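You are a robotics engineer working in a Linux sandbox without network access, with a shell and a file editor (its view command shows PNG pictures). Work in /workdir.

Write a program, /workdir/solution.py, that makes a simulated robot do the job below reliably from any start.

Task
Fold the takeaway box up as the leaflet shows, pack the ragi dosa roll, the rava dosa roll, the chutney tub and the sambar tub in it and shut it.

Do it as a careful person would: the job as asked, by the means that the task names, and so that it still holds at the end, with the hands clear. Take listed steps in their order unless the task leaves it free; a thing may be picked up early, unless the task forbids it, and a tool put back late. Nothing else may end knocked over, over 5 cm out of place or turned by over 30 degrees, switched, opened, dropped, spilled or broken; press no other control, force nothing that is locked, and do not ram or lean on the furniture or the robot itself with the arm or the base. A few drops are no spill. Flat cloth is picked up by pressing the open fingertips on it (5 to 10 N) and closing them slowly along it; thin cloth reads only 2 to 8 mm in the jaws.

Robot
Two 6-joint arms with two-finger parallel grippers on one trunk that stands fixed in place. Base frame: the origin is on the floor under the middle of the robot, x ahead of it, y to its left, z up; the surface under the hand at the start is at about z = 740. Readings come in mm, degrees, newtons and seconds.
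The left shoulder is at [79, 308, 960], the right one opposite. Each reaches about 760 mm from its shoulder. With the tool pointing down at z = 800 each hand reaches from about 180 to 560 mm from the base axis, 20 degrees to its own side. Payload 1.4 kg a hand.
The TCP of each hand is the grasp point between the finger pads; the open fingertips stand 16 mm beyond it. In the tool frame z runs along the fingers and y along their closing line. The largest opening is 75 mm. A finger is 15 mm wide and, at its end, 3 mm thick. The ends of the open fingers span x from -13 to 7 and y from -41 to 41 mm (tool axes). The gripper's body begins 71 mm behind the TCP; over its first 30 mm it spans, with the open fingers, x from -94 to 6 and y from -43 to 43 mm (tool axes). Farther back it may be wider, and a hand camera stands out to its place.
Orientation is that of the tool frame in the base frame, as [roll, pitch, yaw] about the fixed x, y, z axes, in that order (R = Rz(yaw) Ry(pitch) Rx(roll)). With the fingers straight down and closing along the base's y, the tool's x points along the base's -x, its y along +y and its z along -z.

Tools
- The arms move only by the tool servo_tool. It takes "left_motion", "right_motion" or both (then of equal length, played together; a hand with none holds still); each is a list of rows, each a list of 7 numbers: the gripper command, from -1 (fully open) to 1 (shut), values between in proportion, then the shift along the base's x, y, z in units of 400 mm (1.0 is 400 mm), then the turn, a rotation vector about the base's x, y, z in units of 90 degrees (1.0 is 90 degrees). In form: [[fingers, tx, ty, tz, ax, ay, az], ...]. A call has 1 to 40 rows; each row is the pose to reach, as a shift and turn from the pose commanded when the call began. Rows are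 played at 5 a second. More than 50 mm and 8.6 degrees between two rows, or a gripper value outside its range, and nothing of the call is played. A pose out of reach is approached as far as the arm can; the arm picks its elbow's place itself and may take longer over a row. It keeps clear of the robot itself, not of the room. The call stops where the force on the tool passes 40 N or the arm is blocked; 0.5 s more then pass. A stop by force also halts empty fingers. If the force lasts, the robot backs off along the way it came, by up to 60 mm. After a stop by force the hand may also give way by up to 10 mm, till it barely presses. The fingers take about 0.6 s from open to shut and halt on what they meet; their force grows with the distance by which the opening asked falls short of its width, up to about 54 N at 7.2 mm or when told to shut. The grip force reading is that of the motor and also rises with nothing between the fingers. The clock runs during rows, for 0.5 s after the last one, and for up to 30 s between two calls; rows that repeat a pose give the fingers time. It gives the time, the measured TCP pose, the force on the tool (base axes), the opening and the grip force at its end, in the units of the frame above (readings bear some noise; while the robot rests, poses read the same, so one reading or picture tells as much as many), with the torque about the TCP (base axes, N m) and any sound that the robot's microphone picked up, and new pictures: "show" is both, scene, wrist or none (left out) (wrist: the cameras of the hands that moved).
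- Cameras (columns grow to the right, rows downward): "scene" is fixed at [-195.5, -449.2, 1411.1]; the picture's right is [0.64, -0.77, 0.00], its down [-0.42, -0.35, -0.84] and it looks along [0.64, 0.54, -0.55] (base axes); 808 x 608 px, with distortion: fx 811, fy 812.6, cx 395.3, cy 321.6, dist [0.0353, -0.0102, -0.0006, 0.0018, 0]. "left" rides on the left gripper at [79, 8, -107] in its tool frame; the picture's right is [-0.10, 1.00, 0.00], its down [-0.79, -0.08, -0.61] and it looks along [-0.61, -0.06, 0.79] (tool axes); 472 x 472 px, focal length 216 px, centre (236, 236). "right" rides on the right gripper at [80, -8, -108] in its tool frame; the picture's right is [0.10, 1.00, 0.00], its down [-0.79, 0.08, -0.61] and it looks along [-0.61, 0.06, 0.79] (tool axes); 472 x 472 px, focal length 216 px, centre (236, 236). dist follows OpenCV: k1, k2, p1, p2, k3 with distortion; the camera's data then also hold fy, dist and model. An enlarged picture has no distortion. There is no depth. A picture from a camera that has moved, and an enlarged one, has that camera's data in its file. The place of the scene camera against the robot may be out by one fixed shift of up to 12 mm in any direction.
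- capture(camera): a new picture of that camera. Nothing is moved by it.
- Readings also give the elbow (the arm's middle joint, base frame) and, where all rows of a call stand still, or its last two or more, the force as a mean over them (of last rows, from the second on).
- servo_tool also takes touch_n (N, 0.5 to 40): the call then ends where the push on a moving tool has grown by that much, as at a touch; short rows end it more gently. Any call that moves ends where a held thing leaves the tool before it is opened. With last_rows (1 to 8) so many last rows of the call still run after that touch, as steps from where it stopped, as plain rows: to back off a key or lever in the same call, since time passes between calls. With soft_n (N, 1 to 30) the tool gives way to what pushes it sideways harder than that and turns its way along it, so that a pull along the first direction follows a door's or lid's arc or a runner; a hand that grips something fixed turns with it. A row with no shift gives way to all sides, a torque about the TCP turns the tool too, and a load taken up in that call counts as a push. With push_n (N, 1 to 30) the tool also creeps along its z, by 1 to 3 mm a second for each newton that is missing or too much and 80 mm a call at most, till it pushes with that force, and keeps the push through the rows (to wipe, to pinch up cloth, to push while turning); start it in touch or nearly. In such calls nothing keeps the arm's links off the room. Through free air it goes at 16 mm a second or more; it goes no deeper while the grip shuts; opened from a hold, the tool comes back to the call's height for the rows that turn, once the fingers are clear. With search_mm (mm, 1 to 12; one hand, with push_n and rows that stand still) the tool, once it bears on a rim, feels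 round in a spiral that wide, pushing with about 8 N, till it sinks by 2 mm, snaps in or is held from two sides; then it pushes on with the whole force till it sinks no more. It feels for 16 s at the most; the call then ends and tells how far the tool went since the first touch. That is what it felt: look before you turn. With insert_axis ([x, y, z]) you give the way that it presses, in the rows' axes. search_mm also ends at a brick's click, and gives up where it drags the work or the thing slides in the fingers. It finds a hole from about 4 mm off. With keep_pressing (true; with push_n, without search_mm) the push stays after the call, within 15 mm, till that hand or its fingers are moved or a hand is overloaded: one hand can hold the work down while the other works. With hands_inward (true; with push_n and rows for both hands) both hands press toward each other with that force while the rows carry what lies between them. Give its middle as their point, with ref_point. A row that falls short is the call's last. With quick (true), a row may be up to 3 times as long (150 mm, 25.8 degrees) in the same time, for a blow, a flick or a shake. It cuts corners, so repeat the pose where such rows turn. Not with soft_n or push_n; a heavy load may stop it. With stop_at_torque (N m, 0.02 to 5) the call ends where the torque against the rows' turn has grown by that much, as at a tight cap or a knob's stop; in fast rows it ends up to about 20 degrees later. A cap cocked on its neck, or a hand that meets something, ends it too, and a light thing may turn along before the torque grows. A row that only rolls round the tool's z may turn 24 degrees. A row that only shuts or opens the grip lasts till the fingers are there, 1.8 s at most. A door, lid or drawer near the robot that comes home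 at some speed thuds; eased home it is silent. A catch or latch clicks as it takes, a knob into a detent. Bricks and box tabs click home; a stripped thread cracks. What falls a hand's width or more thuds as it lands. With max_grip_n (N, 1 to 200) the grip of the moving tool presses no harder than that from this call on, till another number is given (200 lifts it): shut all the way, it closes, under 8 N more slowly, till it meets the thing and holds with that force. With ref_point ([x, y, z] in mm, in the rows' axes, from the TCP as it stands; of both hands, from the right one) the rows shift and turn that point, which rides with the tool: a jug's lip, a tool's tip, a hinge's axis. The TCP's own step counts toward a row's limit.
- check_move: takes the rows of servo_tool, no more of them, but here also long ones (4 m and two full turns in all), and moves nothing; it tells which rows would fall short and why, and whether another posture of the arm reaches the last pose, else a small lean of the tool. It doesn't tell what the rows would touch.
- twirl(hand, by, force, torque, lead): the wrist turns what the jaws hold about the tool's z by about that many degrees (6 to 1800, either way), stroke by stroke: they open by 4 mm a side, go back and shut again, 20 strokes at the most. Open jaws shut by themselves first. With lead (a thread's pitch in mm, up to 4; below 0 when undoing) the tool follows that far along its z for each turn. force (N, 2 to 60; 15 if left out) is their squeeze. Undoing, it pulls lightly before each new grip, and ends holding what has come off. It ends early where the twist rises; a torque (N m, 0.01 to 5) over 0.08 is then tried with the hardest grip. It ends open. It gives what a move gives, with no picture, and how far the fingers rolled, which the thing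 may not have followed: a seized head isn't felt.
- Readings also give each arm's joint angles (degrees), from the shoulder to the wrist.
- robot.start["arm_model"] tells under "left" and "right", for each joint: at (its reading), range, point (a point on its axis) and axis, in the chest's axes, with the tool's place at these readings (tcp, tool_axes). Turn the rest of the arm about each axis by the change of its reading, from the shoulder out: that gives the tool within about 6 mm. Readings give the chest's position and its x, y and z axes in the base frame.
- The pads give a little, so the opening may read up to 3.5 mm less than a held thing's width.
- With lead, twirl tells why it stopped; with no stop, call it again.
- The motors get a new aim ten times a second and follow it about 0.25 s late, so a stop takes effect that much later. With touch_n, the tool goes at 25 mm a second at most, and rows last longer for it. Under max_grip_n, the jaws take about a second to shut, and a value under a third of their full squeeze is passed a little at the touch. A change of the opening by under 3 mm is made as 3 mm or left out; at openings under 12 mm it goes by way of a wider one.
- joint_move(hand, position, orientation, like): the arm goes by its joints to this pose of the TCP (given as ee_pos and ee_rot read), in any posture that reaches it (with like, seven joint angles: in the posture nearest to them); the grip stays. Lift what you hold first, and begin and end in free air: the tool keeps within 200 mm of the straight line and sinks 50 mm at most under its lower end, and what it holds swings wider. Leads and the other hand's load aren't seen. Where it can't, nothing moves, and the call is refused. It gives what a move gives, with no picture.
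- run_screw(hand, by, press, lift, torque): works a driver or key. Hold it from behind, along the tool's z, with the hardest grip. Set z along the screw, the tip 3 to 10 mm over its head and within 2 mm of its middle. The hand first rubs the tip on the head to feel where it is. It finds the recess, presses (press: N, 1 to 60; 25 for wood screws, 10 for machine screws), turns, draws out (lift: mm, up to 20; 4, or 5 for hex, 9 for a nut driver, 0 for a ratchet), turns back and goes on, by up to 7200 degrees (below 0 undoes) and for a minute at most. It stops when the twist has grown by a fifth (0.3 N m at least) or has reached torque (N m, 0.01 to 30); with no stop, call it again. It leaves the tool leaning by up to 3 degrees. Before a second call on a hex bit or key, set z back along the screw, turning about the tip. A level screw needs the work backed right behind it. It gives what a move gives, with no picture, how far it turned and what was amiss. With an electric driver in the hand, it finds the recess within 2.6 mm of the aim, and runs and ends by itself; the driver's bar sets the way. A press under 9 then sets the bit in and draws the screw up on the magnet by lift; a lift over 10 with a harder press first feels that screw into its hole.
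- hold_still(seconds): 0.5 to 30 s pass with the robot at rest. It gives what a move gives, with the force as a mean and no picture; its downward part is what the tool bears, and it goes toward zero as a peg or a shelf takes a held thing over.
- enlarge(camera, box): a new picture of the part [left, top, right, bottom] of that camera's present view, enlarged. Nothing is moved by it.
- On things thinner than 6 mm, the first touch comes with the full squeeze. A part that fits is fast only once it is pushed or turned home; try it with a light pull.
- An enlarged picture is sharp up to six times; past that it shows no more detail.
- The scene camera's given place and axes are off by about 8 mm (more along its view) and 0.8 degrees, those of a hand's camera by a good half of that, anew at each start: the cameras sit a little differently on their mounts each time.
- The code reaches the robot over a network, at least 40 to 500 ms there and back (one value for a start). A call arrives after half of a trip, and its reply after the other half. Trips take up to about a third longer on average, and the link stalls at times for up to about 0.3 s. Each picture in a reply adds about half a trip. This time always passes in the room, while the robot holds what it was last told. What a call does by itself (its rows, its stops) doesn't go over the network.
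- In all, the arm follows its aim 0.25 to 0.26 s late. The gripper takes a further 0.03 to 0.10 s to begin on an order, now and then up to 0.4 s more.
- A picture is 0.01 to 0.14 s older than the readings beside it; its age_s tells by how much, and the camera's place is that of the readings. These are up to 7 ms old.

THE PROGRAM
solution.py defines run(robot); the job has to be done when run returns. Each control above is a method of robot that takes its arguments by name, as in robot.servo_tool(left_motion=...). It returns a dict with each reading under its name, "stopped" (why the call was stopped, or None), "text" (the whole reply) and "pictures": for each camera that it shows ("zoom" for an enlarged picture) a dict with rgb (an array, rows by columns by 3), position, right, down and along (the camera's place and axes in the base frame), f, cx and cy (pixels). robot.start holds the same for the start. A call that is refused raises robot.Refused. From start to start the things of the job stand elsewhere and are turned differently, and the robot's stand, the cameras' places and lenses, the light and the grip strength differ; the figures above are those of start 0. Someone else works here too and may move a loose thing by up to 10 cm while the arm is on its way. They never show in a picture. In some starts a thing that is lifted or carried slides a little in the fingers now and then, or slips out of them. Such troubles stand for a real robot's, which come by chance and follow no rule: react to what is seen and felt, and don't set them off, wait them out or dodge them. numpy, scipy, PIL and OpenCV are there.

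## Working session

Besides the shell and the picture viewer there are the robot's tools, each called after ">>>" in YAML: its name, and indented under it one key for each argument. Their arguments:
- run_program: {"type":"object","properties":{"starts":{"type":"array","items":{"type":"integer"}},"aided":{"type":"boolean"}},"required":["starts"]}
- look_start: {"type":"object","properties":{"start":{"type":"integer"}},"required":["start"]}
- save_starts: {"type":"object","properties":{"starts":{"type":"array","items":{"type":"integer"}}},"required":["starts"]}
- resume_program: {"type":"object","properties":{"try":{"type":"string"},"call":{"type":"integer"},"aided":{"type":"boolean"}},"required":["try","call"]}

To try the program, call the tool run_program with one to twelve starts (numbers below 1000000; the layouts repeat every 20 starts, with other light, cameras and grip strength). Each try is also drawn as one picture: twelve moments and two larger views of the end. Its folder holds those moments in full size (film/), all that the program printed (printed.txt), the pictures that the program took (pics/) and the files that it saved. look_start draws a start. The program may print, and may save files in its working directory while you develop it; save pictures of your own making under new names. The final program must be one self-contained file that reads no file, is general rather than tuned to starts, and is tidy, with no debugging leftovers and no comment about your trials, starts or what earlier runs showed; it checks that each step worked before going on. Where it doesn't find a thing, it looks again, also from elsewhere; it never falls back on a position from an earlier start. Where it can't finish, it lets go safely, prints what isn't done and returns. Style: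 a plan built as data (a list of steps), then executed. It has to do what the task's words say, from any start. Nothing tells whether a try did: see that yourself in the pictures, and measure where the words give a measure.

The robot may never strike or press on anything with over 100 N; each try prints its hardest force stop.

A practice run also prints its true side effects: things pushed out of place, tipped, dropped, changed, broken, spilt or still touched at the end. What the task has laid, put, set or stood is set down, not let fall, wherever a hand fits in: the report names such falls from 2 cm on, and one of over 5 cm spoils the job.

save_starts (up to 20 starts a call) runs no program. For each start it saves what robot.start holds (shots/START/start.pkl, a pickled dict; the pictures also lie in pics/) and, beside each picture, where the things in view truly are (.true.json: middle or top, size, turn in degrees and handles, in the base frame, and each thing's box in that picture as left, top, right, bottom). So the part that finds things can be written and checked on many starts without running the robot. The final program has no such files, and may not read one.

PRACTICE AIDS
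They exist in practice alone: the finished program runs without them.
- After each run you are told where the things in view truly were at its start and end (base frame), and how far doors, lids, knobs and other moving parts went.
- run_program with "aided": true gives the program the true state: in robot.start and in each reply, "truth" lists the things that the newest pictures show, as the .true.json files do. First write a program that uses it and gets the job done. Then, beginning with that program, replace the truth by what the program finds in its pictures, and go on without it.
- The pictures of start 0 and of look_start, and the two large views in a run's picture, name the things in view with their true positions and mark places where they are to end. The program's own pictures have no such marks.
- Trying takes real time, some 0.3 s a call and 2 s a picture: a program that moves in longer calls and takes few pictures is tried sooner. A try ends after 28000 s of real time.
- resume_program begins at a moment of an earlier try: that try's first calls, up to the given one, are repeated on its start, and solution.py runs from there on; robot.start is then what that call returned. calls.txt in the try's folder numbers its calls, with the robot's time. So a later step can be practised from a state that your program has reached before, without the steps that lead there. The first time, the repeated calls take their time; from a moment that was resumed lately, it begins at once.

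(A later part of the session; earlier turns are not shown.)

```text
truly, at the end (base frame, mm): takeaway box middle [359.0, -8.0, 741.0], turned -91.0 degrees; steel dosa platter middle [463.0, -382.0, 744.0], turned 10.0 degrees; takeaway box right side middle [358.0, -100.0, 768.0], turned to 89.5 degrees (shut 90.0, open 0.0); takeaway box right lid wing middle [359.0, -96.0, 773.0], turned to 88.0 degrees (shut 90.0, open 0.0); takeaway box left side middle [360.0, 84.0, 768.0], turned to 89.5 degrees (shut 90.0, open 0.0); takeaway box left lid wing middle [361.0, 80.0, 773.0], turned to 88.0 degrees (shut 90.0, open 0.0); takeaway box wall top middle [265.0, -7.0, 794.0], turned to 91.7 degrees (shut 90.0, open 0.0); takeaway box lid middle [363.0, -8.0, 794.0], turned to 89.6 degrees (shut 90.0, open 0.0); takeaway box lid flap middle [272.0, -7.0, 772.0], turned to 90.6 degrees (shut 90.0, open 0.0); takeaway box inner wall middle [269.0, -7.0, 768.0], turned to 87.5 degrees (shut 90.0, open 0.0); takeaway box front wall middle [262.0, -7.0, 768.0], turned to 89.5 degrees (shut 90.0, open 0.0)
truly, parts that move: takeaway box left front ear turns from 90 (shut) to 0 (open) degrees: -0 at the start, -70.8 to 161 on the way, 89.6 at the end; takeaway box front wall turns from 90 (shut) to 0 (open) degrees: -0 at the start, -0 to 90.5 on the way, 89.5 at the end; takeaway box wall top turns from 90 (shut) to 0 (open) degrees: -0 at the start, -0.1 to 98.2 on the way, 91.7 at the end; takeaway box left side turns from 90 (shut) to 0 (open) degrees: 0 at the start, 0 to 160.7 on the way, 89.5 at the end; takeaway box inner wall turns from 90 (shut) to 0 (open) degrees: -0 at the start, -0.1 to 109.6 on the way, 87.5 at the end; takeaway box lid flap turns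 from 90 (shut) to 0 (open) degrees: 0 at the start, -27.2 to 127.4 on the way, 90.6 at the end; takeaway box right front ear turns from 90 (shut) to 0 (open) degrees: -0 at the start, -73.9 to 153.9 on the way, 89.6 at the end; takeaway box lid turns from 90 (shut) to 0 (open) degrees: 0 at the start, -1.5 to 89.6 on the way, 89.6 at the end
154s ls 56 (55) | 219s ls 90 (89) | 318s rs 90 (89) | 375s rbe 85 (83) | 434s rfe 86 (87) | 483s lfe 4 (11) | 537s lfe 88 (90) | 601s lbe 31 (32) | 653s lbe 90 (90) | 784s fw 87 (90) | 859s bw 46 (46) | 939s rlw 44 (43) | 1012s rlw 77 (77) | 1087s llw 76 (76) | 1230s lf 55 (57) | 1332s lf 63 (64) | 1392s rdr -3 | 1437s rdr -3 | 1485s ct -1 | 1530s st -3 | 1573s l 99 (67) | 1629s l 89 (90) | The box is folded, packed and shut.

start 150: the program ran to its end; ended at 1514 s after 715 calls; force stops 0; side effects: none; picture: runs/106_start150/film.png
truly, at the start (base frame, mm): takeaway box middle [546.0, 139.0, 741.0], turned 147.0 degrees; ragi dosa roll middle [604.0, -279.0, 756.0], turned -106.0 degrees; takeaway box inside top [545.0, 137.0, 743.0], turned 147.0 degrees; rava dosa roll middle [585.0, -336.0, 756.0], turned -109.0 degrees; chutney tub middle [436.0, 447.0, 754.0], turned -157.0 degrees; sambar tub middle [661.0, 528.0, 754.0], turned -24.0 degrees; takeaway box right side middle [446.0, 203.0, 741.0], turned to 0.0 degrees (shut 90.0, open 0.0); takeaway box right back ear middle [380.0, 99.0, 741.0], turned to 0.0 degrees (shut 90.0, open 0.0); takeaway box lid flap middle [354.0, -160.0, 741.0], turned to 0.0 degrees (shut 90.0, open 0.0); takeaway box right front ear middle [513.0, 306.0, 741.0], turned to -0.0 degrees (shut 90.0, open 0.0); takeaway box right lid wing middle [323.0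, -9.0, 741.0], turned to 0.0 degrees (shut 90.0, open 0.0); takeaway box back wall middle [479.0, 35.0, 741.0], turned to -0.0 degrees (shut 90.0, open 0.0); steel dosa platter middle [595.0, -308.0, 744.0], turned -108.0 degrees; takeaway box front wall middle [612.0, 242.0, 741.0], turned to -0.0 degrees (shut 90.0, open 0.0); takeaway box lid middle [416.0, -64.0, 741.0], turned to 0.0 degrees (shut 90.0, open 0.0); takeaway box wall top middle [629.0, 268.0, 741.0], turned to -0.0 degrees (shut 90.0, open 0.0)
truly, at the end (base frame, mm): takeaway box right side middle [354.0, -222.0, 768.0], turned to 89.3 degrees (shut 90.0, open 0.0); takeaway box right lid wing middle [356.0, -218.0, 772.0], turned to 88.0 degrees (shut 90.0, open 0.0); takeaway box right front ear middle [267.0, -178.0, 768.0], turned to 89.6 degrees (shut 90.0, open 0.0); takeaway box lid middle [374.0, -132.0, 793.0], turned to 90.8 degrees (shut 90.0, open 0.0); takeaway box wall top middle [277.0, -116.0, 795.0], turned to 81.8 degrees (shut 90.0, open 0.0); takeaway box lid flap middle [284.0, -117.0, 769.0], turned to 89.6 degrees (shut 90.0, open 0.0); takeaway box inner wall middle [281.0, -117.0, 769.0], turned to 97.3 degrees (shut 90.0, open 0.0); takeaway box front wall middle [274.0, -116.0, 768.0], turned to 89.5 degrees (shut 90.0, open 0.0); takeaway box back wall middle [464.0, -148.0, 768.0], turned to 90.4 degrees (shut 90.0, open 0.0); steel dosa platter middle [595.0, -308.0, 744.0], turned -108.0 degrees; takeaway box left lid wing middle [385.0, -46.0, 772.0], turned to 88.2 degrees (shut 90.0, open 0.0); takeaway box left side middle [384.0, -42.0, 768.0], turned to 90.9 degrees (shut 90.0, open 0.0)
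truly, parts that move: takeaway box right side turns from 90 (shut) to 0 (open) degrees: 0 at the start, 0 to 160.6 on the way, 89.3 at the end; takeaway box right back ear turns from 90 (shut) to 0 (open) degrees: 0 at the start, -76.9 to 160.9 on the way, 90 at the end; takeaway box lid flap turns from 90 (shut) to 0 (open) degrees: 0 at the start, -28 to 119 on the way, 89.6 at the end; takeaway box right front ear turns from 90 (shut) to 0 (open) degrees: -0 at the start, -71.1 to 161.8 on the way, 89.6 at the end; takeaway box right lid wing turns from 90 (shut) to 0 (open) degrees: 0 at the start, -0.3 to 139.7 on the way, 88 at the end; takeaway box back wall turns from 90 (shut) to 0 (open) degrees: -0 at the start, -2.9 to 90.5 on the way, 90.4 at the end; takeaway box front wall turns from 90 (shut) to 0 (open) degrees: -0 at the start, -0 to 90.5 on the way, 89.5 at the end; takeaway box lid turns from 90 (shut) to 0 (open) degrees: 0 at the start, -1.5 to 90.8 on the way, 90.8 at the end
163s rs 91 (90) | 273s ls 91 (90) | 338s rfe 2 (5) | 397s lfe 86 (88) | 452s rfe 90 (91) | 512s lbe 88 (88) | 578s rbe 40 (41) | 632s rbe 88 (89) | 750s fw 88 (90) | 829s bw 45 (45) | 929s llw 69 (77) | 1010s rlw 76 (77) | 1068s lf 61 (60) | 1114s rdr -4 | 1161s rdr -1 | 1249s ct -0 | 1318s st -1000 | 1360s st -1 | 1454s l 95 (66) | 1514s l 89 (91) | The box is folded, packed and shut.

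start 151: the program ran to its end; ended at 1955 s after 890 calls; force stops 2, the hardest at 40 N; side effects: parcel roll broken; picture: runs/106_start151/film.png
truly, at the start (base frame, mm): takeaway box middle [310.0, 31.0, 741.0], turned 177.0 degrees; ragi dosa roll middle [320.0, -549.0, 756.0], turned 64.0 degrees; takeaway box inside top [310.0, 30.0, 743.0], turned 177.0 degrees; rava dosa roll middle [349.0, -496.0, 756.0], turned 61.0 degrees; chutney tub middle [353.0, 330.0, 754.0], turned -159.0 degrees; sambar tub middle [579.0, 346.0, 754.0], turned 154.0 degrees; steel dosa platter middle [334.0, -522.0, 744.0], turned 62.0 degrees; takeaway box front wall middle [316.0, 155.0, 741.0], turned to -0.0 degrees (shut 90.0, open 0.0); takeaway box wall top middle [317.0, 184.0, 741.0], turned to -0.0 degrees (shut 90.0, open 0.0); takeaway box inner wall middle [318.0, 214.0, 741.0], turned to -0.0 degrees (shut 90.0, open 0.0); takeaway box left front ear middle [433.0, 148.0, 741.0], turned to -0.0 degrees (shut 90.0, open 0.0); takeaway box left side middle [428.0, 26.0, 741.0], turned to 0.0 degrees (shut 90.0, open 0.0); takeaway box right front ear middle [198.0, 159.0, 741.0], turned to -0.0 degrees (shut 90.0, open 0.0); takeaway box right side middle [192.0, 37.0, 741.0], turned to 0.0 degrees (shut 90.0, open 0.0); takeaway box back wall middle [304.0, -92.0, 741.0], turned to -0.0 degrees (shut 90.0, open 0.0); takeaway box left back ear middle [422.0, -97.0, 741.0], turned to 0.0 degrees (shut 90.0, open 0.0)
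truly, at the end (base frame, mm): takeaway box middle [360.0, 9.0, 741.0], turned -89.0 degrees; steel dosa platter middle [334.0, -522.0, 744.0], turned 62.0 degrees; takeaway box left side middle [359.0, 101.0, 768.0], turned to 90.1 degrees (shut 90.0, open 0.0); takeaway box left lid wing middle [360.0, 97.0, 772.0], turned to 88.1 degrees (shut 90.0, open 0.0); takeaway box right side middle [361.0, -82.0, 768.0], turned to 89.9 degrees (shut 90.0, open 0.0); takeaway box right lid wing middle [363.0, -78.0, 772.0], turned to 88.1 degrees (shut 90.0, open 0.0); takeaway box wall top middle [267.0, 8.0, 795.0], turned to 89.6 degrees (shut 90.0, open 0.0); takeaway box lid middle [365.0, 10.0, 793.0], turned to 90.7 degrees (shut 90.0, open 0.0); takeaway box lid flap middle [274.0, 8.0, 769.0], turned to 89.6 degrees (shut 90.0, open 0.0); takeaway box inner wall middle [270.0, 8.0, 768.0], turned to 89.7 degrees (shut 90.0, open 0.0); takeaway box front wall middle [263.0, 8.0, 768.0], turned to 89.5 degrees (shut 90.0, open 0.0)
truly, parts that move: takeaway box front wall turns from 90 (shut) to 0 (open) degrees: -0 at the start, -0 to 90.5 on the way, 89.5 at the end; takeaway box wall top turns from 90 (shut) to 0 (open) degrees: -0 at the start, -0.1 to 97.5 on the way, 89.6 at the end; takeaway box inner wall turns from 90 (shut) to 0 (open) degrees: -0 at the start, -0 to 108.2 on the way, 89.7 at the end; takeaway box left front ear turns from 90 (shut) to 0 (open) degrees: -0 at the start, -77 to 157.5 on the way, 89.6 at the end; takeaway box left side turns from 90 (shut) to 0 (open) degrees: 0 at the start, 0 to 161.4 on the way, 90.1 at the end; takeaway box right front ear turns from 90 (shut) to 0 (open) degrees: -0 at the start, -74.4 to 163.3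 on the way, 89.6 at the end; takeaway box right side turns from 90 (shut) to 0 (open) degrees: 0 at the start, 0 to 161 on the way, 89.9 at the end; takeaway box back wall turns from 90 (shut) to 0 (open) degrees: -0 at the start, -0.5 to 90.5 on the way, 90.4 at the end
right side: stopped in row 7 (left hand): the force on the tool passed its limit at 40 N (the readings are from after the stop); the commanded pose is now the measured one
96s rs 2 (0) | right side: stopped in row 8 (left hand): the force on the tool passed its limit at 40 N (the readings are from after the stop); the commanded pose is now the measured one
142s rs 2 (0) | 234s ls 91 (91) | right side: the finger slipped off the wall's edge
338s rs -1 (0) | 439s rs 92 (91) | 503s lfe 85 (87) | 555s rfe 5 (8) | 614s rfe 92 (92) | 677s lbe 87 (87) | 747s rbe 32 (32) | 802s rbe 91 (90) | 927s fw 87 (90) | 1010s bw 44 (46) | 1092s rlw 75 (74) | 1167s llw 39 (41) | 1246s llw 75 (75) | 1351s lf 57 (56) | 1450s lf 64 (63) | 1512s rdr -5 | rava dosa roll: stopped in row 11 (right hand): the held thing left the tool; the commanded pose is now the measured one
1565s rdr -1000 | rava dosa roll: the rava dosa roll is not in the jaws
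1652s rdr -1000 | 1742s rdr -1 | 1790s ct -1 | 1845s st -2 | 1893s l 100 (66) | 1955s l 90 (91) | The box is folded, packed and shut.

start 154: the program ran to its end; ended at 1930 s after 875 calls; force stops 0; side effects: none; picture: runs/106_start154/film.png
truly, at the start (base frame, mm): takeaway box middle [349.0, 89.0, 741.0], turned -172.0 degrees; ragi dosa roll middle [450.0, -392.0, 756.0], turned -126.0 degrees; takeaway box inside top [350.0, 87.0, 743.0], turned -172.0 degrees; rava dosa roll middle [413.0, -440.0, 756.0], turned -129.0 degrees; chutney tub middle [236.0, 367.0, 754.0], turned -177.0 degrees; sambar tub middle [341.0, 463.0, 754.0], turned -121.0 degrees; takeaway box front wall middle [333.0, 211.0, 741.0], turned to -0.0 degrees (shut 90.0, open 0.0); takeaway box wall top middle [329.0, 240.0, 741.0], turned to -0.0 degrees (shut 90.0, open 0.0); takeaway box inner wall middle [325.0, 270.0, 741.0], turned to -0.0 degrees (shut 90.0, open 0.0); steel dosa platter middle [431.0, -416.0, 744.0], turned -128.0 degrees; takeaway box right front ear middle [216.0, 195.0, 741.0], turned to -0.0 degrees (shut 90.0, open 0.0); takeaway box left front ear middle [450.0, 225.0, 741.0], turned to -0.0 degrees (shut 90.0, open 0.0); takeaway box right side middle [232.0, 73.0, 741.0], turned to 0.0 degrees (shut 90.0, open 0.0); takeaway box left side middle [466.0, 104.0, 741.0], turned to 0.0 degrees (shut 90.0, open 0.0); takeaway box lid flap middle [396.0, -263.0, 741.0], turned to 0.0 degrees (shut 90.0, open 0.0); takeaway box back wall middle [365.0, -34.0, 741.0], turned to -0.0 degrees (shut 90.0, open 0.0)
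truly, at the end (base frame, mm): steel dosa platter middle [431.0, -416.0, 744.0], turned -128.0 degrees; takeaway box wall top middle [324.0, 159.0, 794.0], turned to 93.1 degrees (shut 90.0, open 0.0); takeaway box front wall middle [322.0, 161.0, 768.0], turned to 89.5 degrees (shut 90.0, open 0.0); takeaway box lid flap middle [331.0, 153.0, 780.0], turned to 89.7 degrees (shut 90.0, open 0.0); takeaway box inner wall middle [327.0, 156.0, 768.0], turned to 86.1 degrees (shut 90.0, open 0.0); takeaway box left lid wing middle [455.0, 158.0, 777.0], turned to 88.0 degrees (shut 90.0, open 0.0); takeaway box left side middle [455.0, 162.0, 768.0], turned to 89.7 degrees (shut 90.0, open 0.0); takeaway box lid middle [398.0, 90.0, 798.0], turned to 90.3 degrees (shut 90.0, open 0.0); takeaway box right lid wing middle [335.0, 29.0, 777.0], turned to 88.0 degrees (shut 90.0, open 0.0); takeaway box right side middle [331.0, 28.0, 768.0], turned to 89.9 degrees (shut 90.0, open 0.0); takeaway box back wall middle [465.0, 29.0, 768.0], turned to 87.4 degrees (shut 90.0, open 0.0); takeaway box right back ear middle [419.0, -14.0, 768.0], turned to 89.5 degrees (shut 90.0, open 0.0)
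truly, parts that move: takeaway box front wall turns from 90 (shut) to 0 (open) degrees: -0 at the start, -0 to 90.5 on the way, 89.5 at the end; takeaway box wall top turns from 90 (shut) to 0 (open) degrees: -0 at the start, -0.1 to 98.2 on the way, 93.1 at the end; takeaway box inner wall turns from 90 (shut) to 0 (open) degrees: -0 at the start, -0 to 112 on the way, 86.1 at the end; takeaway box right front ear turns from 90 (shut) to 0 (open) degrees: -0 at the start, -78.9 to 162.1 on the way, 89.6 at the end; takeaway box left front ear turns from 90 (shut) to 0 (open) degrees: -0 at the start, -75.3 to 153.4 on the way, 89.6 at the end; takeaway box right side turns from 90 (shut) to 0 (open) degrees: 0 at the start, 0 to 162 on the way, 89.9 at the end; takeaway box left side turns from 90 (shut) to 0 (open) degrees: 0 at the start, 0 to 160.8 on the way, 89.7 at the end; takeaway box lid flap turns from 90 (shut) to 0 (open) degrees: 0 at the start, -29.2 to 151 on the way, 89.7 at the end
169s ls 91 (91) | 270s rs 92 (90) | 331s rfe 86 (90) | 391s lbe 84 (83) | 459s rbe 30 (31) | 512s rbe 90 (90) | 573s lfe 83 (86) | 691s fw 87 (90) | 757s bw 45 (45) | 844s llw 43 (42) | 905s rlw 57 (55) | 979s rlw 78 (77) | 1055s llw 77 (77) | 1114s lf 59 (60) | 1210s lf 67 (62) | 1257s rdr -4 | 1301s rdr -1 | 1346s ct -3 | 1391s st -2 | 1457s l 95 (66) | 1567s l 68 (73) | 1654s l 83 (86) | 1722s l 87 (90) | 1791s l 86 (89) | 1860s l 86 (89) | 1930s l 87 (90) | The box is folded, packed and shut.

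start 155: the program ran to its end; ended at 1603 s after 838 calls; force stops 0; side effects: none; picture: runs/106_start155/film.png
truly, at the start (base frame, mm): takeaway box middle [303.0, 106.0, 741.0], turned -169.0 degrees; ragi dosa roll middle [453.0, -520.0, 756.0], turned 41.0 degrees; takeaway box inside top [303.0, 104.0, 743.0], turned -169.0 degrees; rava dosa roll middle [500.0, -482.0, 756.0], turned 38.0 degrees; chutney tub middle [419.0, 357.0, 754.0], turned 10.0 degrees; steel dosa platter middle [477.0, -501.0, 744.0], turned 39.0 degrees; takeaway box right side middle [187.0, 83.0, 741.0], turned to 0.0 degrees (shut 90.0, open 0.0); takeaway box back wall middle [327.0, -15.0, 741.0], turned to -0.0 degrees (shut 90.0, open 0.0); takeaway box right back ear middle [211.0, -37.0, 741.0], turned to 0.0 degrees (shut 90.0, open 0.0); takeaway box front wall middle [279.0, 227.0, 741.0], turned to -0.0 degrees (shut 90.0, open 0.0); takeaway box right front ear middle [163.0, 203.0, 741.0], turned to -0.0 degrees (shut 90.0, open 0.0); takeaway box left side middle [419.0, 129.0, 741.0], turned to 0.0 degrees (shut 90.0, open 0.0); takeaway box wall top middle [273.0, 256.0, 741.0], turned to -0.0 degrees (shut 90.0, open 0.0); takeaway box inner wall middle [267.0, 285.0, 741.0], turned to -0.0 degrees (shut 90.0, open 0.0); takeaway box left back ear middle [443.0, 9.0, 741.0], turned to 0.0 degrees (shut 90.0, open 0.0); takeaway box left front ear middle [394.0, 249.0, 741.0], turned to -0.0 degrees (shut 90.0, open 0.0)
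truly, at the end (base frame, mm): takeaway box middle [343.0, 15.0, 741.0], turned -100.0 degrees; ragi dosa roll middle [331.0, -41.0, 755.0], turned 79.0 degrees; takeaway box inside top [345.0, 14.0, 743.0], turned -100.0 degrees; rava dosa roll middle [503.0, -482.0, 756.0], turned 36.0 degrees; chutney tub middle [417.0, 356.0, 754.0], turned 10.0 degrees; sambar tub middle [637.0, 362.0, 754.0], turned -13.0 degrees; steel dosa platter middle [477.0, -501.0, 744.0], turned 39.0 degrees; takeaway box left side middle [360.0, 105.0, 768.0], turned to 89.5 degrees (shut 90.0, open 0.0); takeaway box right lid wing middle [446.0, -100.0, 877.0], turned to 71.0 degrees (shut 90.0, open 0.0); takeaway box right side middle [326.0, -76.0, 768.0], turned to 88.8 degrees (shut 90.0, open 0.0); takeaway box left lid wing middle [479.0, 82.0, 877.0], turned to 78.1 degrees (shut 90.0, open 0.0); takeaway box wall top middle [251.0, 31.0, 795.0], turned to 84.5 degrees (shut 90.0, open 0.0); takeaway box right back ear middle [424.0, -64.0, 769.0], turned to 89.2 degrees (shut 90.0, open 0.0); takeaway box front wall middle [248.0, 32.0, 768.0], turned to 89.5 degrees (shut 90.0, open 0.0); takeaway box left back ear middle [448.0, 59.0, 768.0], turned to 86.6 degrees (shut 90.0, open 0.0); takeaway box lid flap middle [473.0, -9.0, 975.0], turned to 60.6 degrees (shut 90.0, open 0.0)
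truly, parts that move: takeaway box right side turns from 90 (shut) to 0 (open) degrees: 0 at the start, 0 to 161.9 on the way, 88.8 at the end; takeaway box back wall turns from 90 (shut) to 0 (open) degrees: -0 at the start, -0.7 to 90.5 on the way, 47.4 at the end; takeaway box right back ear turns from 90 (shut) to 0 (open) degrees: 0 at the start, -78.8 to 162.5 on the way, 89.2 at the end; takeaway box front wall turns from 90 (shut) to 0 (open) degrees: -0 at the start, -0 to 90.5 on the way, 89.5 at the end; takeaway box right front ear turns from 90 (shut) to 0 (open) degrees: -0 at the start, -78.9 to 162.2 on the way, 89.9 at the end; takeaway box left side turns from 90 (shut) to 0 (open) degrees: 0 at the start, 0 to 160.8 on the way, 89.5 at the end; takeaway box wall top turns from 90 (shut) to 0 (open) degrees: -0 at the start, -0.1 to 97.9 on the way, 84.5 at the end; takeaway box inner wall turns from 90 (shut) to 0 (open) degrees: -0 at the start, -0 to 110.6 on the way, 94.7 at the end
153s rs 89 (89) | 250s ls 88 (88) | 321s lbe 86 (86) | 377s lfe 86 (88) | 426s rbe 31 (31) | 476s rbe 89 (90) | 524s rfe 10 (11) | 575s rfe 88 (91) | front wall: the finger jams against the front
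652s fw -0 (0) | 760s fw 89 (90) | 833s bw 45 (45) | 910s llw 46 (45) | 979s llw 80 (78) | 1052s rlw 51 (50) | 1131s rlw 71 (71) | 1184s lf 60 (61) | 1232s rdr -4 | rava dosa roll: the right hand has no free way
1284s rdr -1000 | rava dosa roll: the right hand has no free way
1337s rdr -1000 | rava dosa roll: the right hand has no free way
1390s rdr -1000 | rava dosa roll: the right hand has no free way
1444s rdr -1000 | rava dosa roll: the right hand has no free way
1496s rdr -1000 | rava dosa roll: the right hand has no free way
1550s rdr -1000 | rava dosa roll: the right hand has no free way
1603s rdr -1000 | Stopped, as it did not come out as it should. Not done: pack the rava dosa roll; pack the chutney tub; pack the sambar tub; lower the lid, wings inside; shut the lid, flap inside

start 156: the program ran to its end; ended at 1655 s after 827 calls; force stops 1, the hardest at 42 N; side effects: none; picture: runs/106_start156/film.png
truly, at the start (base frame, mm): takeaway box middle [391.0, 134.0, 741.0], turned 169.0 degrees; ragi dosa roll middle [312.0, -281.0, 756.0], turned -106.0 degrees; takeaway box inside top [391.0, 132.0, 743.0], turned 169.0 degrees; rava dosa roll middle [293.0, -338.0, 756.0], turned -109.0 degrees; chutney tub middle [237.0, 361.0, 754.0], turned 75.0 degrees; sambar tub middle [566.0, 422.0, 754.0], turned -52.0 degrees; takeaway box right back ear middle [251.0, 37.0, 741.0], turned to 0.0 degrees (shut 90.0, open 0.0); takeaway box right lid wing middle [237.0, -85.0, 741.0], turned to 0.0 degrees (shut 90.0, open 0.0); takeaway box back wall middle [367.0, 13.0, 741.0], turned to -0.0 degrees (shut 90.0, open 0.0); takeaway box lid middle [344.0, -103.0, 741.0], turned to 0.0 degrees (shut 90.0, open 0.0); takeaway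 box right side middle [275.0, 157.0, 741.0], turned to 0.0 degrees (shut 90.0, open 0.0); takeaway box lid flap middle [321.0, -214.0, 741.0], turned to 0.0 degrees (shut 90.0, open 0.0); takeaway box left lid wing middle [449.0, -127.0, 741.0], turned to 0.0 degrees (shut 90.0, open 0.0); takeaway box right front ear middle [299.0, 277.0, 741.0], turned to -0.0 degrees (shut 90.0, open 0.0); takeaway box left back ear middle [483.0, -9.0, 741.0], turned to 0.0 degrees (shut 90.0, open 0.0); takeaway box front wall middle [415.0, 255.0, 741.0], turned to -0.0 degrees (shut 90.0, open 0.0)
truly, at the end (base frame, mm): steel dosa platter middle [303.0, -310.0, 744.0], turned -108.0 degrees; takeaway box right side middle [346.0, -104.0, 768.0], turned to 89.6 degrees (shut 90.0, open 0.0); takeaway box right lid wing middle [347.0, -100.0, 771.0], turned to 88.0 degrees (shut 90.0, open 0.0); takeaway box left side middle [331.0, 78.0, 768.0], turned to 90.1 degrees (shut 90.0, open 0.0); takeaway box left lid wing middle [333.0, 75.0, 771.0], turned to 88.1 degrees (shut 90.0, open 0.0); takeaway box wall top middle [245.0, -20.0, 795.0], turned to 89.6 degrees (shut 90.0, open 0.0); takeaway box inner wall middle [249.0, -20.0, 768.0], turned to 89.7 degrees (shut 90.0, open 0.0); takeaway box front wall middle [242.0, -21.0, 768.0], turned to 89.5 degrees (shut 90.0, open 0.0); takeaway box lid flap middle [252.0, -20.0, 768.0], turned to 89.3 degrees (shut 90.0, open 0.0); takeaway box lid middle [343.0, -13.0, 792.0], turned to 91.0 degrees (shut 90.0, open 0.0); takeaway box back wall middle [434.0, -5.0, 768.0], turned to 90.4 degrees (shut 90.0, open 0.0)
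truly, parts that move: takeaway box right back ear turns from 90 (shut) to 0 (open) degrees: 0 at the start, -71 to 162.1 on the way, 90 at the end; takeaway box right lid wing turns from 90 (shut) to 0 (open) degrees: 0 at the start, -0.6 to 141.5 on the way, 88 at the end; takeaway box back wall turns from 90 (shut) to 0 (open) degrees: -0 at the start, -0.6 to 90.5 on the way, 90.4 at the end; takeaway box lid turns from 90 (shut) to 0 (open) degrees: 0 at the start, -1.6 to 91 on the way, 91 at the end; takeaway box right side turns from 90 (shut) to 0 (open) degrees: 0 at the start, 0 to 158.7 on the way, 89.6 at the end; takeaway box lid flap turns from 90 (shut) to 0 (open) degrees: 0 at the start, -22.2 to 128.3 on the way, 89.3 at the end; takeaway box left lid wing turns from 90 (shut) to 0 (open) degrees: 0 at the start, -1.8 to 137.4 on the way, 88.1 at the end; takeaway box right front ear turns from 90 (shut) to 0 (open) degrees: -0 at the start, -65.4 to 162.2 on the way, 89.6 at the end
129s rs 56 (56) | right side: stopped in row 2 (left hand): the force on the tool passed its limit at 42 N (the readings are from after the stop); the commanded pose is now the measured one
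202s rs 89 (88) | 304s ls 90 (90) | 363s lfe 84 (88) | 411s rbe 32 (32) | 463s rbe 92 (89) | 534s rfe 89 (90) | 605s lbe 78 (78) | 651s lbe 81 (81) | 708s lbe 84 (83) | 836s fw 87 (90) | 895s bw 44 (45) | 971s llw 42 (41) | 1029s rlw 48 (49) | 1103s rlw 80 (79) | 1175s llw 76 (76) | 1273s lf 58 (60) | 1366s lf 68 (64) | 1420s rdr -2 | 1460s rdr -2 | 1503s ct -3 | 1555s st -2 | 1600s l 95 (66) | 1655s l 90 (91) | The box is folded, packed and shut.

start 159: the program ran to its end; ended at 1465 s after 800 calls; force stops 1, the hardest at 40 N; side effects: none; picture: runs/106_start159/film.png
truly, at the start (base frame, mm): takeaway box middle [349.0, 138.0, 741.0], turned 173.0 degrees; ragi dosa roll middle [309.0, -444.0, 756.0], turned 100.0 degrees; takeaway box inside top [349.0, 136.0, 743.0], turned 173.0 degrees; rava dosa roll middle [301.0, -384.0, 756.0], turned 97.0 degrees; chutney tub middle [538.0, 378.0, 754.0], turned 66.0 degrees; sambar tub middle [231.0, 498.0, 754.0], turned -67.0 degrees; steel dosa platter middle [305.0, -414.0, 744.0], turned 98.0 degrees; takeaway box lid flap middle [303.0, -214.0, 741.0], turned to 0.0 degrees (shut 90.0, open 0.0); takeaway box right front ear middle [248.0, 275.0, 741.0], turned to -0.0 degrees (shut 90.0, open 0.0); takeaway box inner wall middle [372.0, 319.0, 741.0], turned to -0.0 degrees (shut 90.0, open 0.0); takeaway box wall top middle [369.0, 290.0, 741.0], turned to -0.0 degrees (shut 90.0, open 0.0); takeaway box front wall middle [365.0, 260.0, 741.0], turned to -0.0 degrees (shut 90.0, open 0.0); takeaway box lid middle [318.0, -101.0, 741.0], turned to 0.0 degrees (shut 90.0, open 0.0); takeaway box left lid wing middle [424.0, -119.0, 741.0], turned to 0.0 degrees (shut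 90.0, open 0.0); takeaway box right lid wing middle [210.0, -91.0, 741.0], turned to 0.0 degrees (shut 90.0, open 0.0); takeaway box right side middle [232.0, 153.0, 741.0], turned to 0.0 degrees (shut 90.0, open 0.0)
truly, at the end (base frame, mm): takeaway box inside top [355.0, -10.0, 743.0], turned -103.0 degrees; steel dosa platter middle [305.0, -414.0, 744.0], turned 98.0 degrees; takeaway box right side middle [333.0, -99.0, 768.0], turned to 89.5 degrees (shut 90.0, open 0.0); takeaway box right lid wing middle [336.0, -96.0, 773.0], turned to 88.0 degrees (shut 90.0, open 0.0); takeaway box left side middle [374.0, 80.0, 768.0], turned to 89.3 degrees (shut 90.0, open 0.0); takeaway box left lid wing middle [375.0, 76.0, 773.0], turned to 88.0 degrees (shut 90.0, open 0.0); takeaway box wall top middle [262.0, 11.0, 795.0], turned to 88.3 degrees (shut 90.0, open 0.0); takeaway box front wall middle [259.0, 12.0, 768.0], turned to 89.5 degrees (shut 90.0, open 0.0); takeaway box lid flap middle [269.0, 9.0, 770.0], turned to 89.1 degrees (shut 90.0, open 0.0); takeaway box inner wall middle [266.0, 10.0, 769.0], turned to 90.9 degrees (shut 90.0, open 0.0); takeaway box lid middle [359.0, -11.0, 794.0], turned to 91.0 degrees (shut 90.0, open 0.0); takeaway box back wall middle [448.0, -31.0, 768.0], turned to 89.6 degrees (shut 90.0, open 0.0)
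truly, parts that move: takeaway box lid flap turns from 90 (shut) to 0 (open) degrees: 0 at the start, -17.6 to 115.2 on the way, 89.1 at the end; takeaway box right front ear turns from 90 (shut) to 0 (open) degrees: -0 at the start, -72.4 to 161.7 on the way, 89.6 at the end; takeaway box inner wall turns from 90 (shut) to 0 (open) degrees: -0 at the start, -0 to 110.2 on the way, 90.9 at the end; takeaway box wall top turns from 90 (shut) to 0 (open) degrees: -0 at the start, -0.1 to 97.9 on the way, 88.3 at the end; takeaway box front wall turns from 90 (shut) to 0 (open) degrees: -0 at the start, -0 to 90.5 on the way, 89.5 at the end; takeaway box lid turns from 90 (shut) to 0 (open) degrees: 0 at the start, -1.6 to 91 on the way, 91 at the end; takeaway box left lid wing turns from 90 (shut) to 0 (open) degrees: 0 at the start, -1.5 to 140.9 on the way, 88 at the end; takeaway box right lid wing turns from 90 (shut) to 0 (open) degrees: 0 at the start, 0 to 136.1 on the way, 88 at the end
right side: stopped in row 3 (right hand): the force on the tool passed its limit at 40 N (the readings are from after the stop); the commanded pose is now the measured one
139s rs 10 (6) | 207s rs 90 (88) | 299s ls 88 (89) | 355s lfe 86 (87) | 402s rfe 8 (9) | 454s rfe 93 (90) | 509s lbe 84 (85) | 571s rbe 28 (27) | 621s rbe 89 (90) | 727s fw 90 (90) | 785s bw 43 (44) | 864s llw 78 (77) | 940s rlw 42 (49) | 993s rlw 75 (75) | 1044s lf 63 (63) | ragi dosa roll: the box is not where it was
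1106s rdr -1000 | 1145s rdr -4 | rava dosa roll: stopped in row 8 (right hand): the held thing left the tool; the commanded pose is now the measured one
1192s rdr -1000 | 1233s rdr -7 | 1275s ct -2 | 1314s st -1 | 1357s l 95 (65) | lid: the right hand fell short
1408s l 56 (55) | 1465s l 89 (91) | The box is folded, packed and shut.
```

```bash
cd /workdir; ls; wc -l s/*.py; ls runs | tail -20; cat mk.sh
```

```text
__pycache__
exp.py
log.pkl
mk.sh
old
ops.py
pics
runs
s
s_bak1
s_bak10
s_bak2
s_bak3
s_bak4
s_bak5
s_bak6
s_bak7
s_bak8
s_bak9
shots
solution.py
src
start0
tmp
   192 s/a_kin.py
   103 s/b_box.py
   141 s/c_arms.py
   410 s/d_eyes.py
   422 s/e_cell.py
   837 s/f_ops.py
   126 s/g_plan.py
    82 s/z_dev.py
  2313 total
098_start115
099_start115
100_start115
101_start115
102_start115
103_start115
104_start115
105_start115
106_start140
106_start141
106_start143
106_start145
106_start146
106_start148
106_start150
106_start151
106_start154
106_start155
106_start156
106_start159
#!/bin/sh
# mk.sh: development build; mk.sh final: the program without its development aids
cd /workdir
if [ "$1" = final ]; then
  cat s/a_kin.py s/b_box.py s/c_arms.py s/d_eyes.py s/e_cell.py s/f_ops.py s/g_plan.py | grep -vE '^\s*(note|note_box|note_state|trace)\(' > solution.py
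else
  cat s/a_kin.py s/b_box.py s/c_arms.py s/d_eyes.py s/e_cell.py s/f_ops.py s/g_plan.py exp.py s/z_dev.py > solution.py
fi
python3 -m py_compile solution.py
```

```bash
cd /workdir; cat s/c_arms.py
```

```text
# ------------------------------------------------------------------ motion

ROW_MM, ROW_DEGREES, ROWS_A_CALL = 44.0, 7.5, 22
PARKED = {hand: (np.array([290.0, 400 * s, 900]), aim(-UP, heading(180))) for hand, s in zip(HANDS, (1, -1))}


class Trouble(Exception):
    """A step did not go as planned."""


def angle_between(R0, R1):
    return np.degrees(np.arccos(np.clip((np.sum(R0 * R1, axis=(-1, -2)) - 1) / 2, -1, 1)))


class Arms:
    """Moves the hands and tells where they are and what they feel."""

    def __init__(self, robot):
        self.robot, self.reading = robot, robot.start
        self.command = {hand: self.joints(hand) for hand in HANDS}
        self.bias = {hand: np.zeros(3) for hand in HANDS}  # what a hand's camera last saw of its place's error
        self.jaws = {hand: self.width(hand) for hand in HANDS}
        self.clicks = 0

    def joints(self, hand):
        R = Rotation.from_euler("xyz", self.reading[hand + "_ee_rot"], degrees=True).as_matrix()
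        return inverse(hand, self.reading[hand + "_ee_pos"] + R @ TIP, R, true=False)[0]

    def sent(self, hand):
        tip, R = forward(hand, self.command[hand])[:2]
        return tip + self.bias[hand], R

    def width(self, hand):
        return float(np.clip(self.reading[hand + "_width"], 0, OPEN))

    def grip(self, hand):
        return self.reading[hand + "_finger_force"]

    def pose(self, hand):
        q = self.joints(hand)
        tip, R = forward(hand, q - FLEX * (self.command[hand] - q))[:2]
        return tip + self.bias[hand], R

    def force(self, hand, at):
        """The force with which a hand pushes at a point, from how far its joints lag."""
        q, weight = self.joints(hand), np.array([1, 1, 1, 5, 5, 5])
        torque = (self.command[hand] - q) * STIFFNESS
        return np.linalg.lstsq(levers(hand, q, at) * weight[:, None], torque * weight, rcond=None)[0]

    def balls(self, hand):
        return body(hand, *self.sent(hand), self.jaws[hand])[0]

    def move(self, paths, step=ROW_MM, rest=0, carrying=False, **options):
        """Play each hand's list of (tip, axes, opening) together; what is left out stays as it is."""
        rows = {hand: [] for hand in paths}
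        last = {hand: (*self.sent(hand), self.jaws[hand]) for hand in paths}
        for i in range(max(map(len, paths.values()))):
            goals = {hand: tuple(old if new is None else new for old, new in
                                 itertools.zip_longest(last[hand], path[min(i, len(path) - 1)]))
                     for hand, path in paths.items()}
            count = int(max(max(norm(goals[hand][0] - last[hand][0]) / step,
                                angle_between(goals[hand][1], last[hand][1]) / ROW_DEGREES) for hand in paths)) + 1
            for hand, (tip, R, width) in goals.items():
                tip0, R0, _ = last[hand]
                swing = Rotation.from_matrix(R @ R0.T).as_rotvec()
                rows[hand] += [(tip0 + (tip - tip0) * k, Rotation.from_rotvec(swing * k).as_matrix() @ R0, width)
                               for k in np.arange(1, count + 1) / count]
            last = goals
        rows = {hand: way + way[-1:] * rest for hand, way in rows.items()}
        for first in range(0, len(next(iter(rows.values()))), ROWS_A_CALL):
            self.play({hand: way[first:first + ROWS_A_CALL] for hand, way in rows.items()}, step, carrying, options)

    def play(self, rows, step, carrying, options):
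        motions, postures = {}, {}
        for hand, way in rows.items():
            tips, R, widths = map(np.array, zip(*way))
            q = np.vstack([self.command[hand], inverse(hand, tips - self.bias[hand], R)[0]])
            tips, R = forward(hand, q, true=False)[:2]
            shifts, turns = tips - tips[0] - (R - R[0]) @ TIP, Rotation.from_matrix(R @ R[0].T).as_rotvec()
            motions[hand + "_motion"] = np.c_[1 - 2 * widths / OPEN, shifts[1:] / 400, turns[1:] / (np.pi / 2)].tolist()
            postures[hand] = q
        try:
            self.reading = self.robot.servo_tool(**motions, **options)
        except self.robot.Refused as refusal:
            raise Trouble(f"a move was refused: {refusal}")
        self.clicks += str(self.reading.get("heard")).count("click")
        stopped = self.reading["stopped"]
        short = re.findall(r"(left|right) hand out of reach\D*(\d+)", self.reading["text"])
        for hand, row in short:
            BARRED[hand].append(postures[hand][int(row)])
        for hand, way in rows.items():
            self.command[hand] = self.joints(hand) if stopped or hand in dict(short) else postures[hand][-1]
            self.jaws[hand] = way[-1][2]
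        if stopped and "left the tool" in stopped and not carrying:
            row = int(re.search(r"row (\d+)", stopped).group(1))
            self.move({hand: way[min(row, len(way)) - 1:] for hand, way in rows.items()}, step, 0, carrying, **options)
        elif stopped or short:
            raise Trouble(stopped or f"the {short[0][0]} hand fell short")

    def go(self, hand, *path, **options):
        self.move({hand: path}, **options)

    def travel(self, hand, tip, R, width, tree, level, load=None):
        """Go through free air, round whatever is in the way; load: points on a held thing, in the tool's axes."""
        carrying = load is not None
        if not carrying:
            self.command[hand] = self.joints(hand)
        self.bias[hand] = np.zeros(3)
        wide = max(width, self.width(hand))
        other = self.balls(OTHER[hand])

        def room(q):
            tips, axes = forward(hand, q)[:2]
            balls, margin = body(hand, tips, axes, wide)
            free = np.minimum(clearance(balls, tree), (balls[..., 2] - RADII).min(axis=-1) - level)
            if carrying:
                held = tips[:, None] + load @ np.swapaxes(axes, 1, 2)
                free = np.minimum(free, np.minimum(tree.query(held)[0] - 4, held[..., 2] - level).min(axis=-1))
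            return np.stack([margin * 4, arm_gap(balls, other) * 2, free], axis=-1)

        def line(stops, count):
            return np.concatenate([np.linspace(a, b, count) for a, b in zip(stops, stops[1:])])

        start, goal = self.command[hand], inverse(hand, tip, R)[0]
        needed = np.minimum(room(np.array([start, goal])).min(axis=0) - 2, 15)
        random = np.random.default_rng(0)
        routes = [[start, goal]]
        for spread_ in (0.1, 0.2, 0.35, 0.6):
            for shares in [(0.5,), (0.25,), (0.75,), (0.2, 0.8)] * 15:
                detour = random.normal(0, spread_, 6) + spread_ * np.array([0, -0.7, -0.4, 0, 0, 0])
                routes.append([start, *(start + (goal - start) * k + detour for k in shares), goal])
        route = next((r for r in routes if (room(line(r, 25)) >= needed).all()), None)
        if route is None:
            raise Trouble(f"the {hand} hand has no free way")
        tips, axes = forward(hand, line(route, 150))[:2]
        rows = np.cumsum(np.maximum(norm(np.diff(tips, axis=0)) / ROW_MM,
                                    angle_between(axes[1:], axes[:-1]) / ROW_DEGREES)) * 1.15
        picks = np.searchsorted(rows, np.arange(1, rows[-1]))
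        self.go(hand, *((tips[i], axes[i], width) for i in picks), (tip, R, width), carrying=carrying)
```

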